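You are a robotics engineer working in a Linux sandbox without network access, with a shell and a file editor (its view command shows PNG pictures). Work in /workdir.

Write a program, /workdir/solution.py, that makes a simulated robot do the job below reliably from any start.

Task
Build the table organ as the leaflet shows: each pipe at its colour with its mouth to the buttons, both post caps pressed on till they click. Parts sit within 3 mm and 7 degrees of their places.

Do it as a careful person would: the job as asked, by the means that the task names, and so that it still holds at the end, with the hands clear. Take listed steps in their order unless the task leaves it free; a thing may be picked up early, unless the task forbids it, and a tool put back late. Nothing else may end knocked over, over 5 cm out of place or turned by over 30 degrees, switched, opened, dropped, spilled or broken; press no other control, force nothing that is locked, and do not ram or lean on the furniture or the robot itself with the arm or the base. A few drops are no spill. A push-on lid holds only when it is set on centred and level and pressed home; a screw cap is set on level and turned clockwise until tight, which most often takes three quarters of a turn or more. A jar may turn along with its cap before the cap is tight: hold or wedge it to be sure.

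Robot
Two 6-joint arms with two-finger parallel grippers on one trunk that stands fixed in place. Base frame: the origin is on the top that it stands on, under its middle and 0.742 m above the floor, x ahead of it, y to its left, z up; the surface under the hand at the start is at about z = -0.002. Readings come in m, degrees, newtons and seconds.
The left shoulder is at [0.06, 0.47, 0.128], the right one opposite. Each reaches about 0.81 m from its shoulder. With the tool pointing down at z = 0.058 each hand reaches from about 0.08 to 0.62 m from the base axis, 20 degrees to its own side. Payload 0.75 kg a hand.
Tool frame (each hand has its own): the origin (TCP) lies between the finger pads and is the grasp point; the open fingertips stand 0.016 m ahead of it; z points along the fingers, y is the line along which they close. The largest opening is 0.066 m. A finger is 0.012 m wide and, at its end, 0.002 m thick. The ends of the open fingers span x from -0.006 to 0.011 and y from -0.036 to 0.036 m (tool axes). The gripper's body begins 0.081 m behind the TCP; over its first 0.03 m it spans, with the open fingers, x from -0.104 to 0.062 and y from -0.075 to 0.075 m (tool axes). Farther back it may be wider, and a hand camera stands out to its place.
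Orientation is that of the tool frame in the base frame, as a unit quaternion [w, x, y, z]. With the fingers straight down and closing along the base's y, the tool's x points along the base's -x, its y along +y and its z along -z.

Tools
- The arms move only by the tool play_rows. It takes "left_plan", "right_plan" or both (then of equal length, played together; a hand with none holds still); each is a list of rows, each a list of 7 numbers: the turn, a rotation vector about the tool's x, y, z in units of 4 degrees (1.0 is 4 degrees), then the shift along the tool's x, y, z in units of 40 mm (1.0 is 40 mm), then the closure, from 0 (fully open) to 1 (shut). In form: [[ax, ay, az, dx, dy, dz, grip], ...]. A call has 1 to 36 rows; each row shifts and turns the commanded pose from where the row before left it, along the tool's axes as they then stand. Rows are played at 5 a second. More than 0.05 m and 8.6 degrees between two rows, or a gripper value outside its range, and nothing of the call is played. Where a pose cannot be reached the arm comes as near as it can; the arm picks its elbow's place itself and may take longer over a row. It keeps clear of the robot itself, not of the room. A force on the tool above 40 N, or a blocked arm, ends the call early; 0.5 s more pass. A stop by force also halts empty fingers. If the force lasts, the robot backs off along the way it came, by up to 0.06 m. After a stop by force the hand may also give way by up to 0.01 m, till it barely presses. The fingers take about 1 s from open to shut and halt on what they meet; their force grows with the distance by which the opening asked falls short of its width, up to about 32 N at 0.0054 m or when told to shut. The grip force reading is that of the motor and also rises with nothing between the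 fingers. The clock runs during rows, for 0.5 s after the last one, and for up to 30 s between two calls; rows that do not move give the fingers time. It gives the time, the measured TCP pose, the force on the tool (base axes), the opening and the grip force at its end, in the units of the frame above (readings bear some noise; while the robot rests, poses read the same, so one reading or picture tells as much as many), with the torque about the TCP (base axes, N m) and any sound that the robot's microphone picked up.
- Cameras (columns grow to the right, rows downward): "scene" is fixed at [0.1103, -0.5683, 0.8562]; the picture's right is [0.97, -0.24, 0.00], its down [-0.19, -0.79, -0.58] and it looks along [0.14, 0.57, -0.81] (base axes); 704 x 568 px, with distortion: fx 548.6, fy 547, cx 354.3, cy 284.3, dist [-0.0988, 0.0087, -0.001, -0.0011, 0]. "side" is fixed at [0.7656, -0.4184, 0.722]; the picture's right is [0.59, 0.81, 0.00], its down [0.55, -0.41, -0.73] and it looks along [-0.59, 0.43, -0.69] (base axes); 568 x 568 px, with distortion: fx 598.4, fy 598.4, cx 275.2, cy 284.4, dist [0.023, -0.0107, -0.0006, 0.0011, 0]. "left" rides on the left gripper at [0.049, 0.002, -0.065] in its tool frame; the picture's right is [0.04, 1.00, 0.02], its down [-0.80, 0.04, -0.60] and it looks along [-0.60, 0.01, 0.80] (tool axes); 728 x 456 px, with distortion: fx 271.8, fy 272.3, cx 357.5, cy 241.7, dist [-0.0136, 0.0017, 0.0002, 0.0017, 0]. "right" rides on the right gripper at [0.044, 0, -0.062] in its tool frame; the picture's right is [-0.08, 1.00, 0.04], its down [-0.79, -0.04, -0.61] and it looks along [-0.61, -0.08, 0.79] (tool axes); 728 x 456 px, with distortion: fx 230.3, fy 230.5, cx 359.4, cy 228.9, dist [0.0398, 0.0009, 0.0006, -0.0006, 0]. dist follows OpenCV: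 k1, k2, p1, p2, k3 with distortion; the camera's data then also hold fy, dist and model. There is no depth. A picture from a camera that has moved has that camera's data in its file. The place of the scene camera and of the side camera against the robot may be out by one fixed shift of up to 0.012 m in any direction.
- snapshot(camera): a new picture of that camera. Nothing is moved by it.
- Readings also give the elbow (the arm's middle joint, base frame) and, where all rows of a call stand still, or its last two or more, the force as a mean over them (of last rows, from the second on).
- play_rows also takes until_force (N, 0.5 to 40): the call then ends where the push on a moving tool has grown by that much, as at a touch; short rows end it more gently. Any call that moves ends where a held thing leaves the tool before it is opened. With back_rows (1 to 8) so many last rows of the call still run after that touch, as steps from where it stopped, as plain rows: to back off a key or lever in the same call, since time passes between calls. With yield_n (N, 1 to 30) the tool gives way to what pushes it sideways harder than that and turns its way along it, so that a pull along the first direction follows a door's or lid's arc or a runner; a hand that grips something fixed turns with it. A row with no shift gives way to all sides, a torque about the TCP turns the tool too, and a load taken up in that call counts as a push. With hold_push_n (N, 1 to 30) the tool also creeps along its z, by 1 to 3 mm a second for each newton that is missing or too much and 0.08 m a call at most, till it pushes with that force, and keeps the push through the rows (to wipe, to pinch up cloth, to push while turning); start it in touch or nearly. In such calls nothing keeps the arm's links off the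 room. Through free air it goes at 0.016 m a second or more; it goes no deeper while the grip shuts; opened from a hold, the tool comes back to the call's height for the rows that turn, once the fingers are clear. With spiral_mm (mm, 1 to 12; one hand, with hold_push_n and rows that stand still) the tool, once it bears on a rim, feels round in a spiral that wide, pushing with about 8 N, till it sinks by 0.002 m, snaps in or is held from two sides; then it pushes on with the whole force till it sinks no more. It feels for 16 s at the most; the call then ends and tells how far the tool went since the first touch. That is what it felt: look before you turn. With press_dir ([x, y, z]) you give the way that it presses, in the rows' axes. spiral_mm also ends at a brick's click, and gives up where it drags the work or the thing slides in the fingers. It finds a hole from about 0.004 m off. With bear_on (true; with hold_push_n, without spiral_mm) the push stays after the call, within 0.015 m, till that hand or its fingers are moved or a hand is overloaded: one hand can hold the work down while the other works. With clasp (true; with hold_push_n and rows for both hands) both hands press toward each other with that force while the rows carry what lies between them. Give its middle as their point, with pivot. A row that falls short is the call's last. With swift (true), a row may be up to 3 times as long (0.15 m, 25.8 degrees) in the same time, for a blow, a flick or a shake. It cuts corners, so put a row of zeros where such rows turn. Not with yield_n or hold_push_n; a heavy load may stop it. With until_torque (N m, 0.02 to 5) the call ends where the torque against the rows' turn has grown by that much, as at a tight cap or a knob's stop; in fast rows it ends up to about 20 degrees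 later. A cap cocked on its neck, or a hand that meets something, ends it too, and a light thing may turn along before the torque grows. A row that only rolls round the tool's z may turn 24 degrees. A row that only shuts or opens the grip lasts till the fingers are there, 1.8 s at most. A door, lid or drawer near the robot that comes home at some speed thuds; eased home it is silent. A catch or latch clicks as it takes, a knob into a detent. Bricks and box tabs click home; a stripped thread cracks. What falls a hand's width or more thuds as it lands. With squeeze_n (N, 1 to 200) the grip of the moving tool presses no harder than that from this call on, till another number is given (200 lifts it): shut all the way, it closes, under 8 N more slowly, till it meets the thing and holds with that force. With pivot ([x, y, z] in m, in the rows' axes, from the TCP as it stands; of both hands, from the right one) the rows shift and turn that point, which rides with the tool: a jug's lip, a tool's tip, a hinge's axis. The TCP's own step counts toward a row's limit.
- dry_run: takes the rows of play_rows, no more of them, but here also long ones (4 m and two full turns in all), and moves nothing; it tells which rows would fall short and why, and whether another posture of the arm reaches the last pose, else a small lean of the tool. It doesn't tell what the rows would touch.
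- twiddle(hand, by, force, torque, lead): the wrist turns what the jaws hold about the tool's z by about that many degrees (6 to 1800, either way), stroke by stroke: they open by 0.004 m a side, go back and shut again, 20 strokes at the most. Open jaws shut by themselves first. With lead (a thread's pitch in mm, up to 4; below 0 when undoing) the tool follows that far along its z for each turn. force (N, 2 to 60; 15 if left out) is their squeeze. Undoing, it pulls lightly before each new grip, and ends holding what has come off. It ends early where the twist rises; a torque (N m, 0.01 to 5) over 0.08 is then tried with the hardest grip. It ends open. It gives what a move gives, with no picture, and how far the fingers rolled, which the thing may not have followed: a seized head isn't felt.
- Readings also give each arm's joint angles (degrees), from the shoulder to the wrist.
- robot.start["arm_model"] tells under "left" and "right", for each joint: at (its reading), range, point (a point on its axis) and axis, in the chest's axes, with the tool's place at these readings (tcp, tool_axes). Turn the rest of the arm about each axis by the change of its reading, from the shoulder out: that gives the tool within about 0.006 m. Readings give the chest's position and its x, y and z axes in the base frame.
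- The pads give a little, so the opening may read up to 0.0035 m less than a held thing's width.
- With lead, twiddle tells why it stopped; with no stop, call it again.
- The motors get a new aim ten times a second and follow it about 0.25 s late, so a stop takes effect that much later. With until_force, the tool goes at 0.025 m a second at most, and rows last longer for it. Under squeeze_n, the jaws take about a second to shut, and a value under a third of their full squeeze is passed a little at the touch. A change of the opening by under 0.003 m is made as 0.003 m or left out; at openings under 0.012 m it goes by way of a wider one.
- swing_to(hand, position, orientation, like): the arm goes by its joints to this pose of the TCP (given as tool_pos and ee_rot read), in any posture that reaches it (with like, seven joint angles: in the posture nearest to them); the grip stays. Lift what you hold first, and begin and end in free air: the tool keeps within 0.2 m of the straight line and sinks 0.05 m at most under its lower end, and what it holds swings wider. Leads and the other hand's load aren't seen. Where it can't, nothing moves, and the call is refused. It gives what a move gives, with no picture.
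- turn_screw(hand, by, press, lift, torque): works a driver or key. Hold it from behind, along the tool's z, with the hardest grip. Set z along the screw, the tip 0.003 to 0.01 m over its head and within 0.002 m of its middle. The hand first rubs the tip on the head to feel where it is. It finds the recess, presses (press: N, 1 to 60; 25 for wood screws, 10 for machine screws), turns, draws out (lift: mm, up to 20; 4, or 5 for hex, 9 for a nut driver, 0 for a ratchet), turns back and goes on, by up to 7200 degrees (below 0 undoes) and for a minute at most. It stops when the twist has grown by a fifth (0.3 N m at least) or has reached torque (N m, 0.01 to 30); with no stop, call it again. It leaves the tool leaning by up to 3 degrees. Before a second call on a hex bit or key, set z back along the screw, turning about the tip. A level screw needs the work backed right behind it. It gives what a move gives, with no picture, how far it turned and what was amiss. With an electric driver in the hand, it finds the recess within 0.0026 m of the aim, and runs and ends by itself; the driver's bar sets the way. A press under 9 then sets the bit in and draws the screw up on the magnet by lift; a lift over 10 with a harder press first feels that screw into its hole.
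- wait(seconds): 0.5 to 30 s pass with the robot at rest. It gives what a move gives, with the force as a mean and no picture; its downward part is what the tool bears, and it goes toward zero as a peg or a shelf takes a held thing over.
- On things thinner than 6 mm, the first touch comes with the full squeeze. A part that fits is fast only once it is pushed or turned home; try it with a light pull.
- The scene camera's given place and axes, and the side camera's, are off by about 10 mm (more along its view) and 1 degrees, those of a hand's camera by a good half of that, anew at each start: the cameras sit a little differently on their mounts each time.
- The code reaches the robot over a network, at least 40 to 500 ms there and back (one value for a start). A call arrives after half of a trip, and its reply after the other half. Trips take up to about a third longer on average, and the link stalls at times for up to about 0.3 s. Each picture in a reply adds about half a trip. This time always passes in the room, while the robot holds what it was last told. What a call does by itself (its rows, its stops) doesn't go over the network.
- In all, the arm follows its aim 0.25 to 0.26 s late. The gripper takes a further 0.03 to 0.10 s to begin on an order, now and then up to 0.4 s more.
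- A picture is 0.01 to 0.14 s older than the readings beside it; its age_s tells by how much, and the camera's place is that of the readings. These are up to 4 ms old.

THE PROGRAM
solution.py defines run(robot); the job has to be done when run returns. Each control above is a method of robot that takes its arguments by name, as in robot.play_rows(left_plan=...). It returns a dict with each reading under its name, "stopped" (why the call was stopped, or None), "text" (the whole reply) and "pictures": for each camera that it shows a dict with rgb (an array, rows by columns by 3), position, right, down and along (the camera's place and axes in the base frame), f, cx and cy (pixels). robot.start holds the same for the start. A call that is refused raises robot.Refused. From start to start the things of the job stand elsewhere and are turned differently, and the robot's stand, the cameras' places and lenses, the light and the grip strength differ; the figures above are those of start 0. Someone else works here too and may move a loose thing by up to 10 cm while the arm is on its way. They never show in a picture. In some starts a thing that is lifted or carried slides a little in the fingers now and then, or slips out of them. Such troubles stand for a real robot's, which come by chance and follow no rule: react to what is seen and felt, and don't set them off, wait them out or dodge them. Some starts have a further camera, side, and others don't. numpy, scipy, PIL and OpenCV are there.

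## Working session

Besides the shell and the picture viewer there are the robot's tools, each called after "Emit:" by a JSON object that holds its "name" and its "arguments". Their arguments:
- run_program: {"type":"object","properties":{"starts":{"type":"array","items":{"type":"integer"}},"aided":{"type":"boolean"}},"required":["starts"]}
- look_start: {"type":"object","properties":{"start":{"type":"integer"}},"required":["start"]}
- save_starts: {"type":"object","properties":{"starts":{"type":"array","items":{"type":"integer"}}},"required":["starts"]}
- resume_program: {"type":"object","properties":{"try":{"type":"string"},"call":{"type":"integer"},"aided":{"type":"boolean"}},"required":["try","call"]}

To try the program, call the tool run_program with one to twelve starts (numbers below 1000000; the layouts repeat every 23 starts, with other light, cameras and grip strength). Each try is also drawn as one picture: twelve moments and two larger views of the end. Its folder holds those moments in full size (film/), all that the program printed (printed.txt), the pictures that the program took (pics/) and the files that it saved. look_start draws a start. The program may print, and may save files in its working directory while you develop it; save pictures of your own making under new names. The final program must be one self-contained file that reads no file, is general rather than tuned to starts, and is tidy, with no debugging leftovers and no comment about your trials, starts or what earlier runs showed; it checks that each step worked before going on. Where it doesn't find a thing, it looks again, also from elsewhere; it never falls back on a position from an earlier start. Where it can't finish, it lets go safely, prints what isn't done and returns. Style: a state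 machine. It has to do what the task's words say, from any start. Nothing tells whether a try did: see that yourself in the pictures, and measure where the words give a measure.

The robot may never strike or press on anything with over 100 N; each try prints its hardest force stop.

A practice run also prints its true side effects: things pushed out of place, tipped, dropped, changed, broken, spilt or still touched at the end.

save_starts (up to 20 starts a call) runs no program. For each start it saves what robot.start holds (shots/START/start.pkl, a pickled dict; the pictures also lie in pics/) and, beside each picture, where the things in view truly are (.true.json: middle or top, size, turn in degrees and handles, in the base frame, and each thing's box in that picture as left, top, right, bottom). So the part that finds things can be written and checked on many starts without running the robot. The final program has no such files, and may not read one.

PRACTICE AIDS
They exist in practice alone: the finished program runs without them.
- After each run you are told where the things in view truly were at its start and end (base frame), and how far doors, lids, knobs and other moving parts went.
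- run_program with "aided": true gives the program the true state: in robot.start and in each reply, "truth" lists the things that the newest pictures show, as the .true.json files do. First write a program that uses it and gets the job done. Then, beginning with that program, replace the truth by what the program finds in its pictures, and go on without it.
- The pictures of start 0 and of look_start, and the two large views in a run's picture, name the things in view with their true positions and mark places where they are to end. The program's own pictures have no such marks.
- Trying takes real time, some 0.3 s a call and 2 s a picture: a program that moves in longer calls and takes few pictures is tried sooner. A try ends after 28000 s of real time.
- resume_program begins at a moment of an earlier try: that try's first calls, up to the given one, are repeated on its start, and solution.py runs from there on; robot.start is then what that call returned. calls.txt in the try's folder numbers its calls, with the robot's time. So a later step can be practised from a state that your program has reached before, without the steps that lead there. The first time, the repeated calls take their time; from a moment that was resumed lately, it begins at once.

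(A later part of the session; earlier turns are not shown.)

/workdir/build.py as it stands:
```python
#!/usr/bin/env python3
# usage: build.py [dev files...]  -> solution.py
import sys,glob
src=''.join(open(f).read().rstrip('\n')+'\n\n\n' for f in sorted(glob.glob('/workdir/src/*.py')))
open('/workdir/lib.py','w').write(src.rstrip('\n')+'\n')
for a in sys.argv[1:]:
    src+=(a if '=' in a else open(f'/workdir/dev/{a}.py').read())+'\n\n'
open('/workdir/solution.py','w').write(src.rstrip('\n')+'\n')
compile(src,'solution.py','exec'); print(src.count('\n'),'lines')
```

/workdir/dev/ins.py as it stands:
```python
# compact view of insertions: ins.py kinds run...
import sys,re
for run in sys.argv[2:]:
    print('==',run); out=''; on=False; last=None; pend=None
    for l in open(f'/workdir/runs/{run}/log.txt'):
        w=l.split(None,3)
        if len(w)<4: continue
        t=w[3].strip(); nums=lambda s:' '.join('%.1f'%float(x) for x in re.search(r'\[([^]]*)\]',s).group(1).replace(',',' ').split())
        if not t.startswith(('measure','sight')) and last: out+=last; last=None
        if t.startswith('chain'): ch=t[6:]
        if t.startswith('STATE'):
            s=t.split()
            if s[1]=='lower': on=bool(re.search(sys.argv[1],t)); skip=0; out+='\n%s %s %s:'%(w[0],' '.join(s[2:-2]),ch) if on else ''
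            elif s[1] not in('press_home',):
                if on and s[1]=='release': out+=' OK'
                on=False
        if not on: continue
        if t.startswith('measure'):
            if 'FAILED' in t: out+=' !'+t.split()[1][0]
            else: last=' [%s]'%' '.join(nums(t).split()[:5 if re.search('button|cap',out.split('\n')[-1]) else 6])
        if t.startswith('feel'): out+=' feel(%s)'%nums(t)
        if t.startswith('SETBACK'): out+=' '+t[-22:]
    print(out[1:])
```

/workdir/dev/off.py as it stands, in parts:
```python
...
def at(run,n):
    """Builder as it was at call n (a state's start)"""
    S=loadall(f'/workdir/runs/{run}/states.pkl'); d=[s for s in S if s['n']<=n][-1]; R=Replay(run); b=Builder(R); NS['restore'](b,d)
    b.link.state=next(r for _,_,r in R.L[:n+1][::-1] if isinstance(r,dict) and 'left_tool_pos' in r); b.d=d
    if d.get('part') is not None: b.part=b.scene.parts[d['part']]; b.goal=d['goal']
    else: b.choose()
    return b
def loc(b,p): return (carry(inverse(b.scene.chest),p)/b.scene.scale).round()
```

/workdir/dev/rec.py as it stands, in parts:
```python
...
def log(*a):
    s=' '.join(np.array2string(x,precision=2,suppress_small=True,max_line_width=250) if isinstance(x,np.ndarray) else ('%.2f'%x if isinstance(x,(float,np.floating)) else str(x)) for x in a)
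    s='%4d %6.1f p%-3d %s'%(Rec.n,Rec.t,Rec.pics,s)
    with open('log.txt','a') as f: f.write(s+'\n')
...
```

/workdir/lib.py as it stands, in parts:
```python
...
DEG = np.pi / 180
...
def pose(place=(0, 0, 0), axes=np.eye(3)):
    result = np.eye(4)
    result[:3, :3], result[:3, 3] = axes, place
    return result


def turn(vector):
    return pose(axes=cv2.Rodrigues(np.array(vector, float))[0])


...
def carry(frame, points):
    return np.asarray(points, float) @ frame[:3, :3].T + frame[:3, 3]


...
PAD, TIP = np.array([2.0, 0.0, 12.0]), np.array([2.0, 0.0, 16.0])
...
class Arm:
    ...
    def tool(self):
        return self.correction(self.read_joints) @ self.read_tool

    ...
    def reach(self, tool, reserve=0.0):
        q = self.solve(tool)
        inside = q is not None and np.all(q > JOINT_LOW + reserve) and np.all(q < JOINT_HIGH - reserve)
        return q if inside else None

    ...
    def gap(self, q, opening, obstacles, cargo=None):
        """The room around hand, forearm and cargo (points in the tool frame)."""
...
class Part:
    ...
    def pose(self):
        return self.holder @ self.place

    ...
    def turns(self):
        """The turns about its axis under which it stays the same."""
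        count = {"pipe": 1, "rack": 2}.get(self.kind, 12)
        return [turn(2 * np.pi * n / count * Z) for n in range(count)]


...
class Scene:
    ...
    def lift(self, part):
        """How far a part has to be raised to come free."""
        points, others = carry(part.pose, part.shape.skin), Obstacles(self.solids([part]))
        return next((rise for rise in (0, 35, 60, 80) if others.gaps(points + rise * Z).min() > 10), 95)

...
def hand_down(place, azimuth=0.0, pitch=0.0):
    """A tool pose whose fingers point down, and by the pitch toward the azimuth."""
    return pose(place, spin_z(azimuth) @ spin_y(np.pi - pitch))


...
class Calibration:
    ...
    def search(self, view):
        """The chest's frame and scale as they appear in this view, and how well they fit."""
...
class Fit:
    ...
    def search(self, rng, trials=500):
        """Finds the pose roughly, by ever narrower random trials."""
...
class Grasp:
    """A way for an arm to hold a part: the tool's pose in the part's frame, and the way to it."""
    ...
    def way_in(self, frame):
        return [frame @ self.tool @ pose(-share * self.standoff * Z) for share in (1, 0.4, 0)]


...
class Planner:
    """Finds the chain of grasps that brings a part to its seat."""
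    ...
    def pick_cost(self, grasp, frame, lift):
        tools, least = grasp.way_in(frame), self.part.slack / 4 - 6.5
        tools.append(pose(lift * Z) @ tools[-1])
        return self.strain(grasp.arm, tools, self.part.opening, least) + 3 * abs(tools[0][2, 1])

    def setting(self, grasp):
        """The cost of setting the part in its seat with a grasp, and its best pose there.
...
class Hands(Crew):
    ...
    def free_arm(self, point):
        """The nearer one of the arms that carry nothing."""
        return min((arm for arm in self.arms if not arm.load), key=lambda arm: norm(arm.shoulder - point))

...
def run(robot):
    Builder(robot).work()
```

View /workdir/runs/019_start11/film.png

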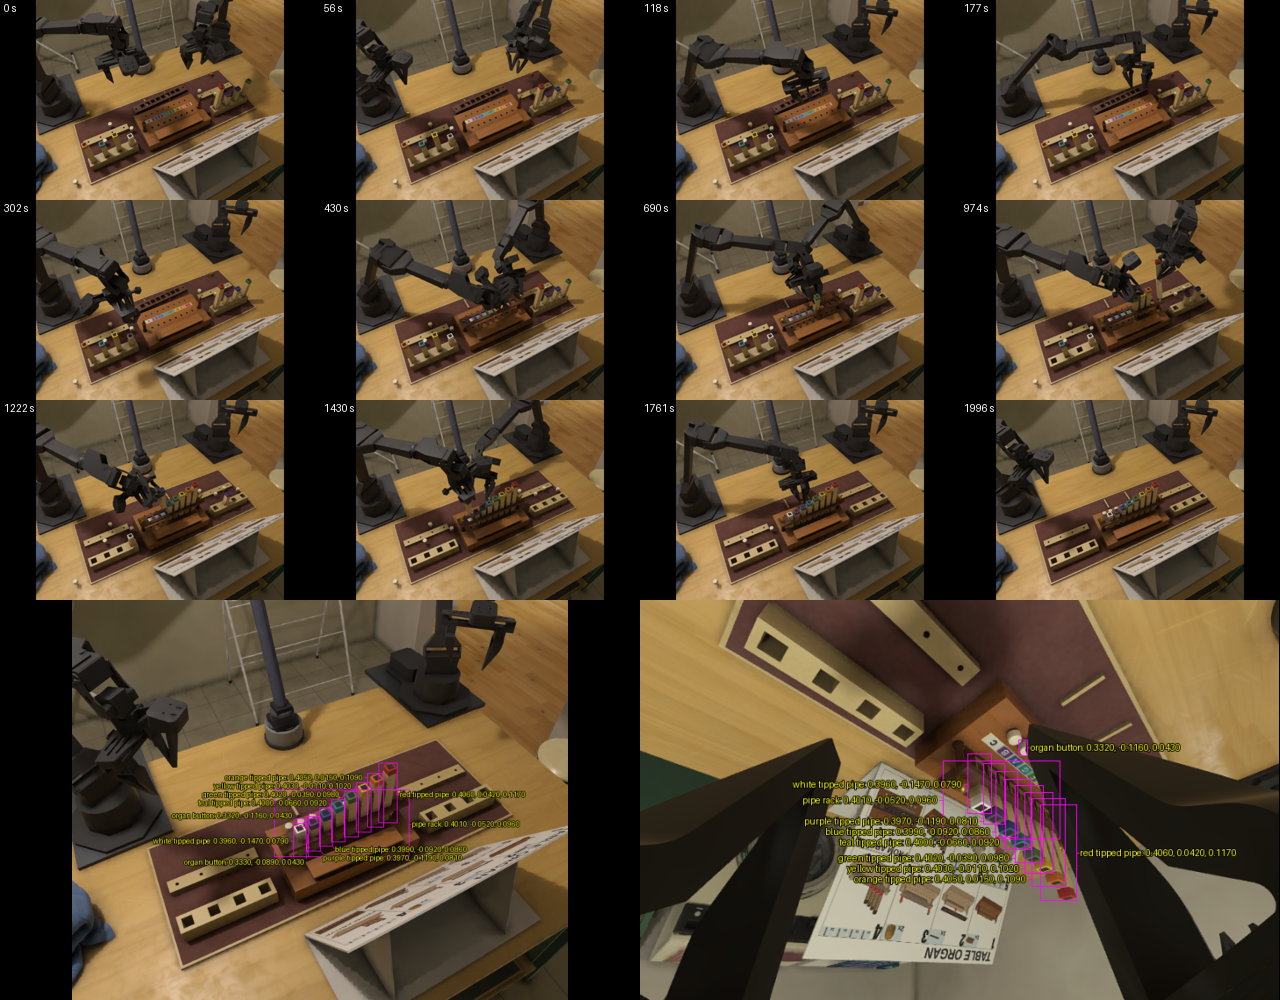

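```bash
cd /workdir && cat > sb <<'E'
#!/bin/bash
# sb run... : setbacks only
for r in "$@"; do echo "== $r $(tail -1 runs/$r/log.txt | awk '{print $1,$2,$4,$5}') $(tail -1 runs/$r/printed.txt)"; grep -E "SETBACK|REFUSED|Error" runs/$r/log.txt | awk '{$2="";$3="";print}' | cut -c1-120; grep STOPPED runs/$r/log.txt | grep -v "it sank" | awk '{$2="";$3="";print}' | cut -c1-160; done
E
chmod +x sb; ./sb 019_start{0,2,4,6,7,8,9,11}; ./lg 019_start8 600 660 "travel|  sight|TEXT|STOPPED|  line"
```

```text
== 019_start0 897 1782.7 cpu 109.94 The organ is built.
193   SETBACK pick the brass cap was not seen in its place
== 019_start2 970 2037.2 cpu 117.37 The organ is built.
190   SETBACK pick the brass cap was not seen in its place
== 019_start4 947 1808.6 cpu 111.54 The organ is built.
383   SETBACK pick no free way for the right arm
== 019_start6 942 2000.3 cpu 101.96 The organ is built.
762   SETBACK chain no way was found to bring the white button to its seat
== 019_start7 874 1780.3 cpu 99.51 The organ is built.
642   SETBACK lower the white button has shifted in the fingers
704   SETBACK lower the white button has shifted in the fingers
== 019_start8 982 1926.0 cpu 110.98 The organ is built.
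613   SETBACK chain no way was found to bring the white button to its seat
619   SETBACK chain no way was found to bring the white button to its seat
624   SETBACK chain no way was found to bring the white button to its seat
744   SETBACK pick the white button was not seen in its place
764   SETBACK chain no way was found to bring the white button to its seat
764   SETBACK chain no way was found to bring the white button to its seat
== 019_start9 877 1745.2 cpu 104.55 The organ is built.
192   SETBACK chain no way was found to bring the brass cap to its seat
206   REFUSED swing_to it found no way there; nothing moved
692   SETBACK chain no way was found to bring the white button to its seat
698   SETBACK chain no way was found to bring the white button to its seat
703   SETBACK chain no way was found to bring the white button to its seat
== 019_start11 988 1995.5 cpu 107.44 The organ is built.
329   REFUSED swing_to it found no way there; nothing moved
336   REFUSED swing_to it found no way there; nothing moved
352   SETBACK lower the green pipe did not go in
672   REFUSED swing_to it found no way there; nothing moved
759   SETBACK chain no way was found to bring the white button to its seat
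763   SETBACK chain no way was found to bring the white button to its seat
767   SETBACK chain no way was found to bring the white button to its seat
600 p177 measure l [0.5 -0.7 -49.6 -0.1 0.5 1.] d [1.1 -0.4 -0.5] doubt 0.67
600 p177 STATE release white pipe cpu 66
604 p179 board [-0.3 -0.1 0. 0. 0. 0.0]
604 p179 measure l [1.5 -1.3 -50.2 0.4 -0.0 0.3] d [0.3 -0.1 -0.2] doubt 1.00
604 p179 measure r [-0.0 -0.5 -49.2 0.0 -0.0 0.3] d [-0.2 3.1 0.1] doubt 0.55
604 p179 mouth False [6. -3.6 -6. -6.] [6. -3.6 -6. -6.]
604 p179 STATE pick button 4 cpu 67
604 p179 chain l(h29 p-15 a-60)
608 p180 confirm True [0.0 1.3 2.] [-1.3 0.9 -0.0] [-76.0 321.4 -44.2]
611 p180 grip l 15.70
612 p180 STATE plan button 4 cpu 67
613 p181 SETBACK chain no way was found to bring the white button to its seat
613 p181 STATE recover button 4 cpu 68
618 p183 board [-0.0 0.0 0. 0. 0. -0.0]
618 p183 STATE plan button 4 cpu 69
619 p184 SETBACK chain no way was found to bring the white button to its seat
619 p184 STATE recover button 4 cpu 70
623 p186 board [0.0 -0.2 0. 0. 0. 0.0]
623 p186 STATE plan button 4 cpu 70
624 p187 SETBACK chain no way was found to bring the white button to its seat
624 p187 STATE recover button 4 cpu 72
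628 p189 board [-0.2 0.2 0. 0. 0. 0.0]
628 p189 STATE put_aside button 4 cpu 72
628 p189 STATE lay_down button 4 cpu 72
634 p189 STATE pick button 4 cpu 72
634 p189 chain l(h29 p-15 a-0)
637 p190 confirm True [2.8 1.1 -1.2] [0.6 -0.9 0.0] [-55.0 285.8 -41.8]
640 p190 grip l 15.70
641 p190 STATE plan button 4 cpu 73
642 p191 chain l(h30 p-10 a0)
642 p191 STATE present button 4 cpu 73
645 p192 measure own [-0.4 1.3 21.7 -0.1 -0.9 30.2] d [-0.0 -0.0 -0.2] doubt 0.50
650 p193 measure r [-0.2 1.2 21.3 0.2 -0.5 30.1] d [0.1 -1.5 0.0] doubt 0.26
650 p193 STATE lower button 4 cpu 74
652 p194 measure own [0.6 -0.9 11.4 -0.7 -0.5 29.9] d [-0.1 -0.1 -0.6] doubt 0.49
653 p195 measure r [1.1 -0.8 12.7 -0.1 0.1 30.] d [0.1 -1.5 0.1] doubt 0.27
658 p195 feel moved [-0.5 -1.2 -11.5] False
659 p196 measure own [-1.1 -0.8 -16.5 -0.1 0.0 31.2] d [-0.0 -0.0 -0.1] doubt 1.21
660 p197 measure r [-0.3 -0.4 -14.4 -0.6 0.3 31.2] d [0.6 0.1 0.3] doubt 0.64
660 p197 STATE release button 4 cpu 75
```

```bash
cd /workdir && python3 build.py >/dev/null; cat dev/off.py; cat > tmp/t21.py <<'E'
from off import *
import sys
for run,n in (('019_start8',613),('019_start9',692),('019_start11',759)):
    b=at(run,n); part=b.part
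    P=Planner(b.scene,part,b.seat); h=P.held
    z=h.tool[:3,2]
    print(run,b.seat.name,h.arm.side,'pad',carry(h.tool,PAD).round(1),'pitch',np.arccos(-z[2])/DEG,h.tool[2,:3].round(2),h.standoff)
    for sym in part.turns():
        frame=b.seat.frame@sym; tools=h.way_in(frame); tools.append(pose(b.seat.clear*Z)@tools[-1])
        qs=[h.arm.reach(t,0) for t in tools]
        print('  ',[None if q is None else round(h.arm.gap(q,part.ajar,P.obstacles),1) for q in qs])
E
./py tmp/t21.py
```

```text
from vf import *
def trace_ns():
    ns=dict(lib.__dict__); s=open('/workdir/dev/trace.py').read()
    exec(s[s.index('def tw'):s.index('FITS=')]+s[s.index('def restore'):s.index('def enter')],ns); return ns
NS=trace_ns(); gd=NS['gd']; tw=NS['tw']
def at(run,n):
    """Builder as it was at call n (a state's start)"""
    S=loadall(f'/workdir/runs/{run}/states.pkl'); d=[s for s in S if s['n']<=n][-1]; R=Replay(run); b=Builder(R); NS['restore'](b,d)
    b.link.state=next(r for _,_,r in R.L[:n+1][::-1] if isinstance(r,dict) and 'left_tool_pos' in r); b.d=d
    if d.get('part') is not None: b.part=b.scene.parts[d['part']]; b.goal=d['goal']
    else: b.choose()
    return b
def loc(b,p): return (carry(inverse(b.scene.chest),p)/b.scene.scale).round()
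019_start8 button 4 left pad [-1.4  0.9 29.2] pitch 5.394516456978288 [ 0.08  0.05 -1.  ] 28
   [np.float64(-10.2), np.float64(-12.1), np.float64(-12.6), np.float64(-2.4)]
   [np.float64(-10.2), np.float64(-11.4), np.float64(-15.0), np.float64(-7.3)]
   [np.float64(-8.2), np.float64(-14.8), np.float64(-15.7), np.float64(-0.1)]
   [np.float64(-12.3), np.float64(-16.2), np.float64(-17.7), np.float64(-12.2)]
   [np.float64(-17.7), np.float64(-18.3), np.float64(-17.4), np.float64(-17.4)]
   [np.float64(-13.8), np.float64(-13.1), np.float64(-12.7), np.float64(-9.1)]
   [None, None, None, None]
   [np.float64(-12.5), np.float64(-13.2), np.float64(-14.2), np.float64(-13.7)]
   [np.float64(-14.2), np.float64(-16.6), np.float64(-17.4), np.float64(-11.8)]
   [np.float64(-5.9), np.float64(-7.5), np.float64(-8.6), np.float64(-8.1)]
   [np.float64(-1.4), np.float64(-6.1), np.float64(-12.4), np.float64(3.8)]
   [np.float64(-8.4), np.float64(-15.9), np.float64(-15.3), np.float64(1.1)]
019_start9 button 5 right pad [-1.1 -0.2 30.2] pitch 8.804095846187861 [ 0.15 -0.01 -0.99] 28
   [np.float64(-14.0), np.float64(-14.2), np.float64(-15.3), np.float64(-7.8)]
   [np.float64(-15.4), np.float64(-15.5), np.float64(-15.3), np.float64(-15.3)]
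   [np.float64(-12.0), np.float64(-12.0), np.float64(-12.1), np.float64(-10.1)]
   [np.float64(-10.7), np.float64(-14.8), np.float64(-13.9), np.float64(-3.2)]
   [np.float64(0.1), np.float64(-3.8), np.float64(-5.3), np.float64(0.2)]
   [np.float64(-0.7), np.float64(-5.6), np.float64(-7.3), np.float64(-0.9)]
   [np.float64(-1.5), np.float64(-3.7), np.float64(-5.1), np.float64(-1.5)]
   [None, None, None, None]
   [np.float64(-3.6), np.float64(-9.4), np.float64(-9.5), np.float64(6.0)]
   [np.float64(-11.9), np.float64(-15.7), np.float64(-15.3), np.float64(-4.7)]
   [np.float64(-14.6), np.float64(-15.7), np.float64(-15.9), np.float64(-7.9)]
   [np.float64(-10.5), np.float64(-10.5), np.float64(-9.2), np.float64(-6.2)]
019_start11 button 2 left pad [ 0.5  0.8 27. ] pitch 27.650240006863726 [-0.46  0.   -0.89] 28
   [np.float64(4.2), np.float64(-2.6), np.float64(-7.1), np.float64(9.5)]
   [None, np.float64(-13.3), np.float64(-11.2), np.float64(1.5)]
   [None, None, None, None]
   [None, None, None, None]
   [None, None, None, None]
   [None, None, None, None]
   [np.float64(-16.8), np.float64(-16.9), np.float64(-16.6), np.float64(-16.6)]
   [np.float64(-16.9), np.float64(-17.0), np.float64(-15.9), np.float64(-15.9)]
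   [np.float64(-8.6), np.float64(-8.6), np.float64(-8.6), np.float64(-8.6)]
   [np.float64(8.2), np.float64(1.4), np.float64(-3.1), np.float64(-3.1)]
   [np.float64(6.1), np.float64(1.3), np.float64(-3.2), np.float64(9.5)]
   [np.float64(4.0), np.float64(-5.1), np.float64(-10.3), np.float64(9.5)]
```

```bash
cd /workdir && cat > tmp/t22.py <<'E'
from off import *
import sys
for run,n in (('019_start8',604),('019_start9',685),('019_start11',752)):
    b=at(run,n); part=b.part
    P=Planner(b.scene,part,b.seat); print(run,b.d['state'],b.seat.name,loc(b,part.middle))
    arm=b.free_arm(part.middle); lift=b.scene.lift(part)
    for pitch in range(-60,61,10):
        fam=[Grasp(arm,part,hand_down(part.badge[2]*Z,a*DEG,pitch*DEG)@pose(-PAD)) for a in range(0,360,30)]
        h=fam[0]; rooms=[]
        for a in range(0,360,15):
            frame=b.seat.frame@turn(a*DEG*Z); tools=h.way_in(frame); tools.append(pose(b.seat.clear*Z)@tools[-1])
            qs=[h.arm.reach(t,0) for t in tools]
            rooms.append(-99 if any(q is None for q in qs) else min(h.arm.gap(q,part.ajar,P.obstacles) for q in qs))
        print('  ',pitch,'fits',h.fits,'rooms',np.sort(rooms)[::-1][:5].round(1),'set %.1f'%P.setting(h)[0],'pick',np.sort([P.pick_cost(g,part.pose,lift) for g in fam])[:3].round(1))
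E
./py tmp/t22.py; grep -h -A7 "STATE pick button" runs/019_start*/log.txt | grep -h chain | awk '{print $6}' | sort | uniq -c; python3 - <<'E'
import re,glob
D=[]
for f in sorted(glob.glob('/workdir/runs/019_start*/log.txt')):
    st=None;pl=None
    for l in open(f):
        if 'STATE' in l: st=l.split()[4:6]
        m=re.search(r'chain (\w)\(h(\d+) p(-?\d+)',l)
        if m and st[1]=='button':
            if st[0]=='pick': pl=(int(m[2]),int(m[3]))
            elif pl: D.append((pl[1],int(m[3])-pl[1],int(m[2])-pl[0])); pl=None
print(sorted(D))
E
```

```text
019_start8 pick button 4 [-77. 320. -27.]
   -60 fits True rooms [-2.8 -2.8 -2.8 -2.8 -2.8] set inf pick [inf inf inf]
   -50 fits True rooms [7.4 7.4 7.4 7.4 7.4] set 0.4 pick [1.5 inf inf]
   -40 fits True rooms [7.8 7.8 7.8 7.8 7.8] set 0.4 pick [0.6 1.3 1.7]
   -30 fits True rooms [8.3 8.3 8.3 8.3 8.3] set 0.4 pick [0.5 0.8 0.8]
   -20 fits True rooms [9.  8.4 8.3 5.3 5.3] set 0.3 pick [0.6 0.7 0.7]
   -10 fits True rooms [-2.4 -6.7 -6.8 -7.3 -7.4] set inf pick [0.6 0.6 0.6]
   0 fits True rooms [ -9.9  -9.9 -10.8 -11.6 -11.6] set inf pick [0.6 0.7 0.7]
   10 fits True rooms [ -9.4  -9.9  -9.9 -11.1 -11.1] set inf pick [0.6 0.6 0.7]
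   20 fits True rooms [-2.  -3.1 -4.2 -9.2 -9.6] set inf pick [0.7 0.7 0.7]
   30 fits True rooms [8.3 8.3 6.3 6.  3.9] set 0.4 pick [0.6 0.8 0.9]
   40 fits True rooms [7.8 7.8 7.8 7.8 7.8] set 0.4 pick [0.6 1.  1.6]
   50 fits True rooms [7.4 7.4 7.4 7.4 7.4] set 0.4 pick [0.7 1.9 1.9]
   60 fits True rooms [7.4 7.4 7.4 7.4 7.4] set 0.4 pick [inf inf inf]
019_start9 pick button 5 [-101. -266.  -26.]
   -60 fits True rooms [-2.3 -2.3 -2.3 -2.3 -2.3] set inf pick [inf inf inf]
   -50 fits True rooms [ 3.9  2.5  1.3  0.3 -1.9] set 1.1 pick [inf inf inf]
   -40 fits True rooms [ 3.6  2.   1.   0.3 -2. ] set 1.2 pick [0.6 0.7 1.2]
   -30 fits True rooms [ 2.9  1.5  0.9  0.3 -2.1] set 1.0 pick [0.5 0.5 0.5]
   -20 fits True rooms [ 2.2  1.1  0.6  0.3 -2. ] set 1.0 pick [0.3 0.4 0.5]
   -10 fits True rooms [-2.1 -2.8 -3.4 -4.5 -5.2] set inf pick [0.3 0.5 0.6]
   0 fits True rooms [ -8.8 -10.6 -10.6 -11.2 -11.2] set inf pick [0.5 0.6 0.6]
   10 fits True rooms [ -3.6  -9.7 -10.3 -10.6 -10.6] set inf pick [0.5 0.6 0.6]
   20 fits True rooms [ 0.5  0.3 -1.3 -1.5 -2. ] set 1.1 pick [0.5 0.6 0.6]
   30 fits True rooms [ 2.8  1.5  1.   0.3 -2. ] set 1.0 pick [0.5 0.6 0.7]
   40 fits True rooms [ 3.5  1.9  1.1  0.3 -2. ] set 1.2 pick [0.6 0.6 0.7]
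   50 fits True rooms [ 3.9  2.5  1.3  0.3 -1.9] set 1.1 pick [0.7 0.7 1.5]
   60 fits True rooms [ 4.3  3.1  1.6  0.3 -1.4] set 0.9 pick [inf inf inf]
019_start11 pick button 2 [-100.  207.  -24.]
   -60 fits True rooms [-2.5 -3.6 -3.6 -3.6 -3.6] set inf pick [inf inf inf]
   -50 fits True rooms [ 4.1  2.1  1.  -0.2 -2.4] set 1.4 pick [0.5 1.4 inf]
   -40 fits True rooms [ 5.1  3.1  1.5  0.8 -0.2] set 1.4 pick [0.4 0.4 0.7]
   -30 fits True rooms [ 2.4  1.1  0.5 -0.2 -1.9] set 1.1 pick [0.3 0.4 0.4]
   -20 fits True rooms [ 1.9  0.7  0.2 -0.2 -2.1] set 1.1 pick [0.3 0.4 0.4]
   -10 fits True rooms [-3.1 -5.3 -7.3 -8.8 -8.8] set inf pick [0.3 0.3 0.3]
   0 fits True rooms [ -8.8  -8.8 -11.  -12.1 -12.7] set inf pick [0.3 0.3 0.3]
   10 fits True rooms [ -8.8  -8.8 -11.9 -11.9 -12.1] set inf pick [0.3 0.3 0.3]
   20 fits True rooms [ -2.6  -8.8 -12.1 -13.6 -13.6] set inf pick [0.4 0.4 0.4]
   30 fits True rooms [ 1.2  1.1  1.  -2.  -3.3] set 1.1 pick [0.4 0.4 0.4]
   40 fits True rooms [4.9 3.1 1.5 0.8 0.2] set 1.4 pick [0.4 0.4 0.4]
   50 fits True rooms [ 2.1  1.1 -0.2 -1.7 -2.3] set 1.4 pick [0.4 0.4 0.7]
   60 fits True rooms [5.9 3.8 2.7 2.2 1.2] set 1.1 pick [1.8 2.4 inf]
      3 no
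      1 p-135
     40 p-15
      8 p-30
      1 p-45
      1 p0
     13 p15
      5 p30
      1 p75
[(-135, 1, -1), (-45, 1, 1), (-30, -1, -2), (-30, -1, 0), (-30, -1, 0), (-30, -1, 0), (-30, 0, -2), (-30, 0, -1), (-30, 0, 0), (-30, 1, -1), (-15, -22, 0), (-15, -2, 3), (-15, -1, -1), (-15, -1, 0), (-15, -1, 0), (-15, -1, 1), (-15, -1, 1), (-15, 0, -2), (-15, 0, 0), (-15, 0, 0), (-15, 0, 1), (-15, 1, -3), (-15, 1, -2), (-15, 1, -1), (-15, 1, -1), (-15, 1, -1), (-15, 1, 0), (-15, 1, 0), (-15, 1, 1), (-15, 2, 0), (-15, 2, 0), (-15, 2, 0), (-15, 2, 1), (-15, 2, 1), (-15, 2, 1), (-15, 3, -1), (-15, 3, -1), (-15, 3, 2), (-15, 3, 2), (-15, 4, 0), (-15, 4, 0), (-15, 5, 0), (-15, 5, 1), (-15, 5, 1), (-15, 6, 1), (-15, 6, 1), (-15, 8, -6), (0, 14, 1), (15, 0, 0), (15, 1, -1), (15, 1, 0), (15, 1, 0), (15, 1, 0), (15, 1, 1), (15, 2, -1), (15, 2, 0), (15, 2, 0), (15, 2, 2), (15, 2, 2), (15, 4, -1), (15, 4, 3), (30, -5, 1), (30, -2, 1), (30, -1, -1), (30, 0, -1), (75, 3, 0)]
```

```bash
cd /workdir && python3 dev/ins.py button 019_start{0,2,4,6,7,8,9,11} | awk '{n=gsub(/feel/,"feel"); if(n>1||$0!~/OK/) print}' | cut -c1-330
```

```text
== 019_start0
704 button 2 l(h30 p-16 a-180): [1.1 -0.9 11.4 -5.2 3.8] feel(8.4 2.6 -1.3) [6.8 2.7 -1.1 4.9 -2.6] [-2.3 2.3 11.4 5.9 -4.2] feel(-0.5 -0.0 -14.1) [-0.7 -0.6 -14.1 0.8 -0.5] OK
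== 019_start2
801 button 1 l(h31 p-13 a30): [2.0 -1.5 12.3 -3.4 2.8] feel(4.5 -1.9 -0.3) [1.1 -0.5 -0.3 5.0 -3.2] [2.1 -1.7 10.7 -3.4 2.0] feel(-0.9 0.9 -11.5) !r [0.2 -0.1 -15.8 0.8 0.7] OK
== 019_start4
875 button 7 r(h32 p19 a90): [-0.4 0.2 12.4 0.0 0.3] feel(-0.4 -0.2 -5.4) [0.1 0.2 -5.3 -0.8 -1.0] [-1.2 0.6 10.1 0.9 1.2] feel(-0.7 0.2 -12.3) [-0.2 0.3 -14.2 -0.3 0.1] OK
== 019_start6
779 button 1 l(h30 p-31 a120): [-0.7 -3.6 12.2 1.1 1.3] feel(11.1 5.8 -0.0) [11.9 5.6 0.5 1.8 -0.8] [-0.6 -0.6 10.9 0.3 0.8] feel(-3.8 -0.2 -11.2) [-1.9 -0.6 -10.6 -0.3 0.3] OK
== 019_start7
632 button 2 l(h31 p-13 a60): [3.1 1.2 11.3 -3.8 -2.5] feel(9.4 5.0 -1.6) [-0.6 3.8 -1.1 20.3 2.0] shifted in the fingers
684 button 1 l(h30 p-12 a-0): [2.8 1.0 10.5 -5.2 -2.1] feel(5.5 8.7 -0.6) [-0.4 8.3 1.3 15.2 -0.4] [0.3 -0.1 9.9 0.1 0.4] feel(4.0 1.8 -6.3) [0.9 1.1 -6.5 3.1 -0.0] shifted in the fingers
== 019_start8
714 button 2 l(h29 p-11 a0): [2.1 2.2 11.6 -4.3 -3.4] feel(2.3 0.7 -5.4) [-0.9 -0.6 -5.0 6.7 2.3] [1.8 2.0 10.7 -4.4 -3.2] feel(0.2 -0.1 -14.2) [-0.3 -0.1 -14.5 3.2 1.2] OK
929 button 8 r(h28 p16 a90): [0.2 0.2 11.3 0.1 -0.2] feel(-0.2 0.3 -10.1) [3.7 6.2 -12.3 -1.1 -4.5] [-3.6 -5.8 13.1 1.4 3.8] feel(-1.4 0.2 -15.0) [3.4 5.3 -14.8 -3.5 -5.8] [-3.1 -5.0 10.4 2.0 4.7] feel(0.6 1.2 -12.3) !l [0.9 1.1 -15.5 -0.0 -0.0] OK
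== 019_start9
824 button 8 r(h30 p16 a-0): [-0.4 1.0 12.5 0.4 -1.4] feel(-0.6 1.1 -10.7) [-3.3 -4.7 -13.9 3.8 7.8] [1.8 4.4 11.0 -2.0 -4.8] feel(-0.2 -0.3 -12.3) [-1.1 -2.0 -15.3 3.0 5.7] OK
== 019_start11
```

```bash
cd /workdir && ./lg 019_start11 305 380 "travel|  sight|TEXT|STOPPED"; ./lg 019_start9 200 210 "  sight"; ./lg 019_start11 668 676 "  sight"
```

```text
308 p87 line r 24 err(tool) [1.2 0.9 -0.4 0.0 0.2 0.0]
309 p87 line r 16 err(tool) [-0.1 -0.0 0.7 0.1 0.1 0.0]
310 p87 grip r 17.60
312 p87 line l 38 err(tool) [1.1 0.6 1.5 -0.0 0.2 0.1]
312 p87 STATE plan green pipe cpu 43
313 p88 chain r(h99 p45 a-0)
313 p88 STATE present green pipe cpu 43
316 p89 measure right FAILED
321 p90 mouth False [0.6 -0.1 -3.1 -0.2] [3.7 -0.1 -3.1 -0.2]
321 p90 STATE lower green pipe cpu 46
322 p90 line r 35 err(tool) [-0.8 1.5 -1.0 -0.2 0.1 -0.0]
323 p91 measure right FAILED
324 p92 measure l [-0.7 2.2 11.9 1.4 -0. 0.4] d [0.2 0.0 -0.1] doubt 1.22
325 p92 line r 7 err(tool) [-1.5 -0.0 0.1 0.2 0.2 0.0]
326 p92 line r 5 err(tool) [0.6 -0.8 1.1 -0.2 -0.3 0.1]
327 p92 line r 4 err(tool) [-1.1 -0.1 -1.6 -0.0 -0.0 0.1]
329 p92 REFUSED swing_to it found no way there; nothing moved
329 p92 feel moved [0.0 -0.1 -20.3] False
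330 p93 measure own [3.7 -0.5 -20.9 -4.7 0.7 -0.1] d [0.2 -0.0 0.1] doubt 1.91
331 p94 measure left FAILED
332 p94 line r 8 err(tool) [-2.8 -0.0 0.8 0.0 -0.4 0.1]
333 p94 line r 6 err(tool) [-1.5 -0.8 1.4 0.0 -0.4 0.0]
334 p94 line r 5 err(tool) [-0.3 -0.7 2.3 0.3 -0.1 0.1]
336 p94 REFUSED swing_to it found no way there; nothing moved
336 p94 feel moved [1.1 0.2 -7.0] False
337 p95 measure own [5.9 1.3 -31.8 -2.2 -1.7 -0.9] d [0.2 0.0 0.0] doubt 1.87
338 p96 measure l [-1.3 1.5 -32.6 2.9 -1.8 -0.5] d [-1.7 -0.3 1.5] doubt 0.63
339 p96 line r 7 err(tool) [2.3 -1.2 3.1 -0.0 0.2 0.2]
340 p96 line r 1 err(tool) [-0.7 0.1 -0.1 -0.3 -0.0 0.1]
341 p96 line r 6 err(tool) [-3.1 0.3 -2.4 -0.4 -0.4 0.4]
343 p96 feel moved [-2.2 -2.8 -0.2] False
344 p97 measure own [2.8 -0.3 -31.3 -2.9 0.3 -4.1] d [0.1 -0. 0.0] doubt 1.87
345 p98 measure l [1.4 -0.3 -31.5 -2.0 0.4 -3.9] d [-0.4 -0.2 0.0] doubt 0.88
346 p98 line r 7 err(tool) [0.4 -0.7 0.5 0.0 -0.2 0.1]
347 p98 line r 3 err(tool) [-0.5 -0.9 -0.3 0.1 -0.0 0.0]
348 p98 line r 6 err(tool) [-2.2 -0.7 -1.8 -0.0 -0.2 0.0]
350 p98 feel moved [0.6 -0.1 -3.4] False
351 p99 measure own [1.5 0.5 -34.7 -0.3 -0.9 -1.] d [0.0 0.0 0.0] doubt 1.87
352 p100 measure l [-1. 0.6 -35.0 1.7 -1. -0.7] d [-1.5 -0. 1.7] doubt 0.65
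352 p100 SETBACK lower the green pipe did not go in
352 p100 STATE recover green pipe cpu 48
354 p100 line r 80 err(tool) [-0.9 0.5 0.4 0.1 -0.2 -0.0]
356 p102 board [-2.3 -2.6 0. 0. 0. -0.4]
356 p102 STATE plan green pipe cpu 48
357 p103 chain r(h100 p45 a-1)
357 p103 STATE present green pipe cpu 48
362 p104 measure right FAILED
362 p104 mouth False [6. -0.1 -3.1 -0.2] [6. -0.1 -3.1 -0.2]
365 p105 measure l [-0.8 -0.5 46.5 0.6 -0.1 0.0] d [-0.2 0.3 -0.0] doubt 1.46
365 p105 STATE lower green pipe cpu 49
366 p105 line r 36 err(tool) [-2.5 1.3 -0.5 -0.2 0.1 0.0]
367 p106 measure right FAILED
368 p107 measure l [0.4 2.6 13.1 0.6 -0.7 -0.0] d [-0.2 0.3 0.0] doubt 1.81
369 p107 line r 7 err(tool) [2.0 -0.1 1.1 0.0 -0.0 -0.1]
370 p107 line r 1 err(tool) [-0.7 -0.2 -1.1 0.1 -0.1 -0.2]
371 p107 line r 7 err(tool) [-1.8 0.5 -1.8 0.0 -0.1 -0.0]
373 p107 feel moved [-0.4 -1.0 -47.6] False
374 p108 measure own [7.4 0.8 -47.6 -5.6 -0.4 0.0] d [0.9 -0.0 0.2] doubt 2.61
375 p109 measure l [0.1 0.7 -48.6 -0.4 -0.3 -0.0] d [0.7 -1.8 -0.0] doubt 0.48
375 p109 STATE release green pipe cpu 50
377 p109 line r 50 err(tool) [-2.6 -0.2 -0.7 -0.2 -0.2 -0.2]
379 p111 board [0.6 -1.3 0. 0. 0. -0.0]
379 p111 measure l [1. -1.3 -48.9 -0.3 0.5 -0.4] d [0.3 -0.5 -0.2] doubt 1.33
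379 p111 measure r [0.3 -0.3 -48.6 -0.1 0.0 -0.7] d [2.4 -0.3 0.1] doubt 0.41
379 p111 mouth False [6. -0.1 -3.1 -3.4] [6. -0.1 -3.1 -3.4]
379 p111 STATE pick yellow pipe cpu 50
200 p58 line r 35 err(tool) [-0.9 -1.6 1.1 0.2 -0.0 0.0]
200 p58 STATE plan right cap cpu 36
201 p59 chain r(h9 p75 a0)
201 p59 STATE present right cap cpu 36
203 p59 travel r 3 [69. 12. 120. -93. 63. 130.] err [0.1 -0.1 -0.4]
204 p60 measure own [0.4 -0.8 23.9 -0.1 -0.3 -0.1] d [0.1 -0.0 0.0] doubt 1.24
206 p60 REFUSED swing_to it found no way there; nothing moved
206 p60 travel l 2 [-55. 30. 72. -39. 33. 120.] err [-0.4 0.6 -1.2]
208 p61 measure l [0.2 -0.9 23.7 -0.4 -0.4 -0.0] d [0.1 -0.9 -0.4] doubt 0.35
208 p61 STATE lower right cap cpu 37
209 p61 line r 13 err(tool) [-0.6 -0.4 0.3 0.1 -0.2 0.0]
210 p62 measure own [0.8 -0.5 11.8 -0.1 0.0 -0.1] d [0.0 -0.0 0.0] doubt 1.24
669 p195 travel r 4 [39. 14. 75. 10. 82. -49.] err [0.0 -0.8 -0.4]
670 p196 measure own [-0.0 -0.1 45.0 -0.1 -0.2 0.4] d [-0.0 0.0 -0.1] doubt 0.51
672 p196 REFUSED swing_to it found no way there; nothing moved
672 p196 travel l 2 [-72. 30. 78. 73. 33. -152.] err [2.4 0.6 7.1]
673 p197 mouth False [0.5 -3.4 0. -0.8] [3.3 -3.4 0. -0.8]
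675 p197 travel l 2 [-78. 31. 78. 64. 44. -119.] err [1.1 0.9 1.7]
676 p198 measure l [-0.0 -0.9 46.9 -0.0 -0.2 0.1] d [-0.4 0.0 0.1] doubt 0.35
676 p198 STATE lower white pipe cpu 74
```

```bash
cd /workdir && ./lg 019_start7 622 642 "TEXT|STOPPED|  line"; ./lg 019_start8 929 950 "TEXT|STOPPED|  line"; cat src/60_fit.py
```

```text
622 p187 grip l 16.20
623 p187 STATE plan button 2 cpu 73
624 p188 sight white button l 188 0.7 25 [-0.9 0.0 1.4 0.9 2.3 0.2]
624 p188 chain l(h31 p-13 a60)
624 p188 STATE present button 2 cpu 73
627 p188 travel l 5 [-61. 20. 87. 12. 67. 113.] err [-0.1 -0.5 -0.0]
628 p189 sight brown chest l 189 0.7 235 [-0.0 0.0 0.0 -0.0 -0.1 0.0]
628 p189 sight white button l 189 0.6 29 [-0.8 0.0 0.8 0.5 1.2 0.1]
628 p189 measure own [-0.0 -0.3 23.0 -1.2 -0.5 -60.3] d [-0.0 0.0 -0.1] doubt 0.44
631 p189 travel r 4 [75. 14. 119. -114. 22. 162.] err [2.5 -5.4 -4.4]
632 p190 sight brown chest r 190 0.8 253 [-0.3 0.0 -0.4 -0.1 -0.0 0.1]
632 p190 sight white button r 190 0.7 54 [2.2 -0.6 -1.9 0.8 -2.5 0.2]
632 p190 measure r [0.1 0.4 25.3 0.2 -1.3 -60.4] d [0.1 0.4 -0.] doubt 0.29
632 p190 STATE lower button 2 cpu 74
634 p191 sight brown chest l 191 0.7 215 [-0.1 -0.0 0.1 -0.0 -0.1 -0.]
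634 p191 sight white button l 191 0.6 36 [-1.6 0.2 2.2 2.4 5.3 0.4]
634 p191 measure own [2.7 0.9 9.0 -5.0 -2.3 -59.5] d [-0.0 0. -0.4] doubt 0.36
635 p192 sight brown chest r 192 0.8 240 [-0.2 0.0 -0.4 -0.1 -0.1 0.1]
635 p192 sight white button r 192 0.7 53 [2.4 -0.4 -1.7 -1.0 -5.0 -0.3]
635 p192 measure r [3.0 1.2 11.2 -3.7 -2.4 -59.8] d [-1.0 -0.3 -0.0] doubt 0.23
640 p192 feel moved [9.4 5.0 -1.5] False
641 p193 sight brown chest l 193 0.7 173 [-0.2 0.2 0.0 -0.0 0.0 0.0]
641 p193 sight white button l 193 0.5 23 [0.4 0.0 3.3 0.0 -2.0 -0.0]
641 p193 sight white button l 193 0.7 16 [0.5 0.9 2.6 0.1 -5.3 0.0]
641 p193 measure own [4.4 1.7 -3.9 10.8 4.4 -60.1] d [0. 0. -0.] doubt 1.76
642 p194 sight brown chest r 194 0.8 229 [-0.2 0.2 -0.3 -0.1 -0.1 0.1]
642 p194 sight white button r 194 0.6 54 [-0.0 -0.1 -2.0 2.3 -10.3 1.2]
642 p194 measure r [-0.6 3.7 -1.1 20.3 1.9 -60.9] d [-0.9 -0.2 0.2] doubt 0.94
642 p194 SETBACK lower the white button has shifted in the fingers
642 p194 STATE recover button 2 cpu 75
929 p279 sight brown chest l 279 0.7 198 [-0.0 -0.7 0.4 0.1 -0.3 -0.0]
929 p279 sight white button l 279 0.7 41 [1.1 0.0 -1.6 -0.0 -1.6 0.1]
929 p279 measure l [0.0 -0.7 24.5 0.0 -0.0 -29.8] d [0.0 0.1 0.0] doubt 0.24
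929 p279 STATE lower button 8 cpu 105
931 p280 sight brown chest r 280 0.6 126 [0.1 0.4 -0.6 -0.1 0.0 -0.1]
931 p280 sight white button r 280 0.7 48 [-0.8 -0.2 2. -0.2 0.3 0.1]
931 p280 measure own [0.5 0.7 10.9 0.3 -0.0 -29.8] d [0.0 0.0 -0.1] doubt 0.50
932 p281 sight brown chest l 281 0.7 191 [-0.1 -0.6 0.4 0.1 -0.3 -0.0]
932 p281 sight white button l 281 0.6 46 [1.3 -0.5 -0.2 0.8 -1.3 -0.1]
932 p281 measure l [0.2 0.1 11.2 0.0 -0.1 -30.1] d [0.8 -0.5 -0.3] doubt 0.23
937 p281 feel moved [-0.1 0.3 -10.0] False
938 p282 sight brown chest r 282 0.7 110 [0.1 0.5 0.5 -0.1 -0.1 0.1]
938 p282 sight white button r 282 0.6 25 [-0.7 -0.0 -0.1 -0.0 1.2 -0.0]
938 p282 measure own [0.6 0.8 -11.0 0.7 0.9 -30.2] d [-0.1 -0.2 0.0] doubt 1.76
939 p283 sight brown chest l 283 0.7 148 [-0.0 -0.8 0.5 0.2 -0.3 -0.1]
939 p283 sight white button l 283 0.4 29 [-6. 1.0 0.6 0.7 1.0 -0.3]
939 p283 measure l [3.7 6.1 -12.3 -1.0 -4.5 -29.1] d [-0.9 -0.3 2.2] doubt 0.72
941 p284 sight brown chest r 284 0.6 89 [-0.0 0.1 0.6 -0.2 -0.2 0.1]
941 p284 sight white button r 284 0.7 47 [2.8 0.8 -3.0 0.7 4.4 -0.3]
941 p284 measure own [-3.4 -5.5 12.3 1.6 4.2 -30.0] d [-0.1 -0.1 0.2] doubt 0.51
942 p285 sight brown chest l 285 0.7 208 [0.0 -0.9 0.4 0.0 -0.3 -0.1]
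942 p285 sight white button l 285 0.7 39 [0.8 -0.0 -0.8 0.3 -1.6 -0.0]
942 p285 measure l [-3.6 -5.7 13.0 1.4 3.8 -30.0] d [0.3 0.0 -0.0] doubt 0.34
947 p285 feel moved [-1.4 0.1 -14.9] False
948 p286 sight brown chest r 286 0.7 95 [0.0 0.5 0.5 -0.2 -0.2 0.1]
948 p286 sight white button r 286 0.7 23 [-0.1 -0.2 0.7 -0.0 0.2 0.0]
948 p286 measure own [0.5 0.7 -15.3 -0.3 0.3 -30.] d [0. 0. -0.0] doubt 1.74
949 p287 sight brown chest l 287 0.6 142 [-0.1 -1.2 0.5 0.1 -0.3 -0.2]
949 p287 sight white button l 287 0.4 21 [-6.5 0.0 -1.8 -0.2 4.9 -0.0]
949 p287 measure l [3.3 5.3 -14.8 -3.4 -5.7 -28.6] d [-1.2 -1.4 2.9] doubt 0.69
# ---------------------------------------------------------------- fitting shapes to pictures

class Fit:
    """Fits a shape to the edges in a view. The guess may be off by a twist in the pivot frame."""

    def __init__(self, shape, guess, pivot, spreads, view, screens):
        self.shape, self.guess, self.pivot, self.spreads = shape, guess, pivot, spreads
        self.view, self.screens = view, screens
        self.change, self.support, self.count, self.covariance = np.zeros(6), 0.0, 0, np.diag(spreads ** 2)

    @property
    def motion(self):
        return self.pivot @ twist(self.change * self.spreads) @ inverse(self.pivot)

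    @property
    def pose(self):
        return self.motion @ self.guess

    def outline(self):
        """The pixels of the shape's edges, their normals, their motion as the pose changes, and their variances."""
        view, axes = self.view, self.pivot[:3, :3].T[:, None]
        points, ways = self.shape.edges(self.pose, view.eye)
        shown = view.shows(points, self.screens)
        points, pixels = points[shown], view.project(points[shown])
        along = unit(view.project(points + 0.01 * ways[shown]) - pixels)
        motions = np.concatenate([axes + 0 * points, np.cross(axes, points - carry(self.motion, self.pivot[:3, 3]))])
        shifts = view.project(points + 1e-3 * motions * self.spreads[:, None, None]) - pixels
        return pixels, along[:, ::-1] * (1, -1), 1e3 * shifts, 0.4 + (0.35 * view.focal[0] / view.depth(points)) ** 2

    def search(self, rng, trials=500):
        """Finds the pose roughly, by ever narrower random trials."""
        scatter, distances = np.eye(6), self.view.edge_distances
        for _ in range(5):
            pixels, normals, shifts, _ = self.outline()
            if len(pixels) < 6:
                break
            steps = np.vstack([np.zeros(6), rng.normal(size=(trials, 6)) @ np.linalg.cholesky(scatter).T])
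            some = rng.permutation(len(pixels))[:150]
            moves = np.tensordot(steps, shifts[:, some], 1)
            cells = (pixels[some] + 0.5 + moves).astype(int)
            directions = np.round(np.arctan2(normals[some, 1], normals[some, 0]) * 12 / np.pi).astype(int) % 12
            index = np.ravel_multi_index((directions, cells[..., 1], cells[..., 0]), distances.shape, "clip")
            merits = 1 / (1 + (np.arange(256) / (4 + 1.2 * np.abs((moves[:50] * normals[some]).sum(-1)).mean())) ** 2)
            scores = merits[distances.ravel()[index]].mean(1) - 0.004 * np.square(self.change + steps).sum(1)
            best = steps[np.argsort(-scores)[:20]]
            self.change = self.change + best[0]
            scatter = 0.1 * scatter + 0.45 * (best - best[0]).T @ (best - best[0]) / len(best)
        return self

    def refine(self):
        """Settles the pose on the nearest edges; support is the share of the outline that they bear out."""
        for reach in (3, 2, 1.5, 1.5):
            pixels, normals, shifts, variances = self.outline()
            self.support, self.count = 0.0, len(pixels)
            if self.count < 6:
                break
            offsets, step = self.view.edge_offsets(pixels, normals, reach), np.zeros(6)
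            seen = np.isfinite(offsets)
            terms, offsets = (shifts * normals).sum(-1).T[seen], offsets[seen]
            for width in np.geomspace(0.8 * reach, 0.4 * reach, 4):
                weights = (1 + ((offsets - terms @ step) / width) ** 2) ** -1.5 / variances[seen]
                firmness = terms.T * weights @ terms + np.eye(6)
                step = np.linalg.solve(firmness, terms.T * weights @ offsets - self.change)
            self.change = self.change + step
            self.support = np.exp(-np.square(offsets - terms @ step)).sum() / (self.count + 6)
            self.covariance = np.linalg.inv(firmness) * np.outer(self.spreads, self.spreads)
        return self


def sight(shape, guess, pivot, spreads, view, screens, rng):
    """The best of several fits, of which one starts right from the guess."""
    fits = [Fit(shape, guess, pivot, spreads, view, screens) for _ in range(4)]
    for fit in fits[1:]:
        fit.search(rng)
    return max((fit.refine() for fit in fits), key=lambda fit: fit.support - 0.006 * fit.change @ fit.change)
```

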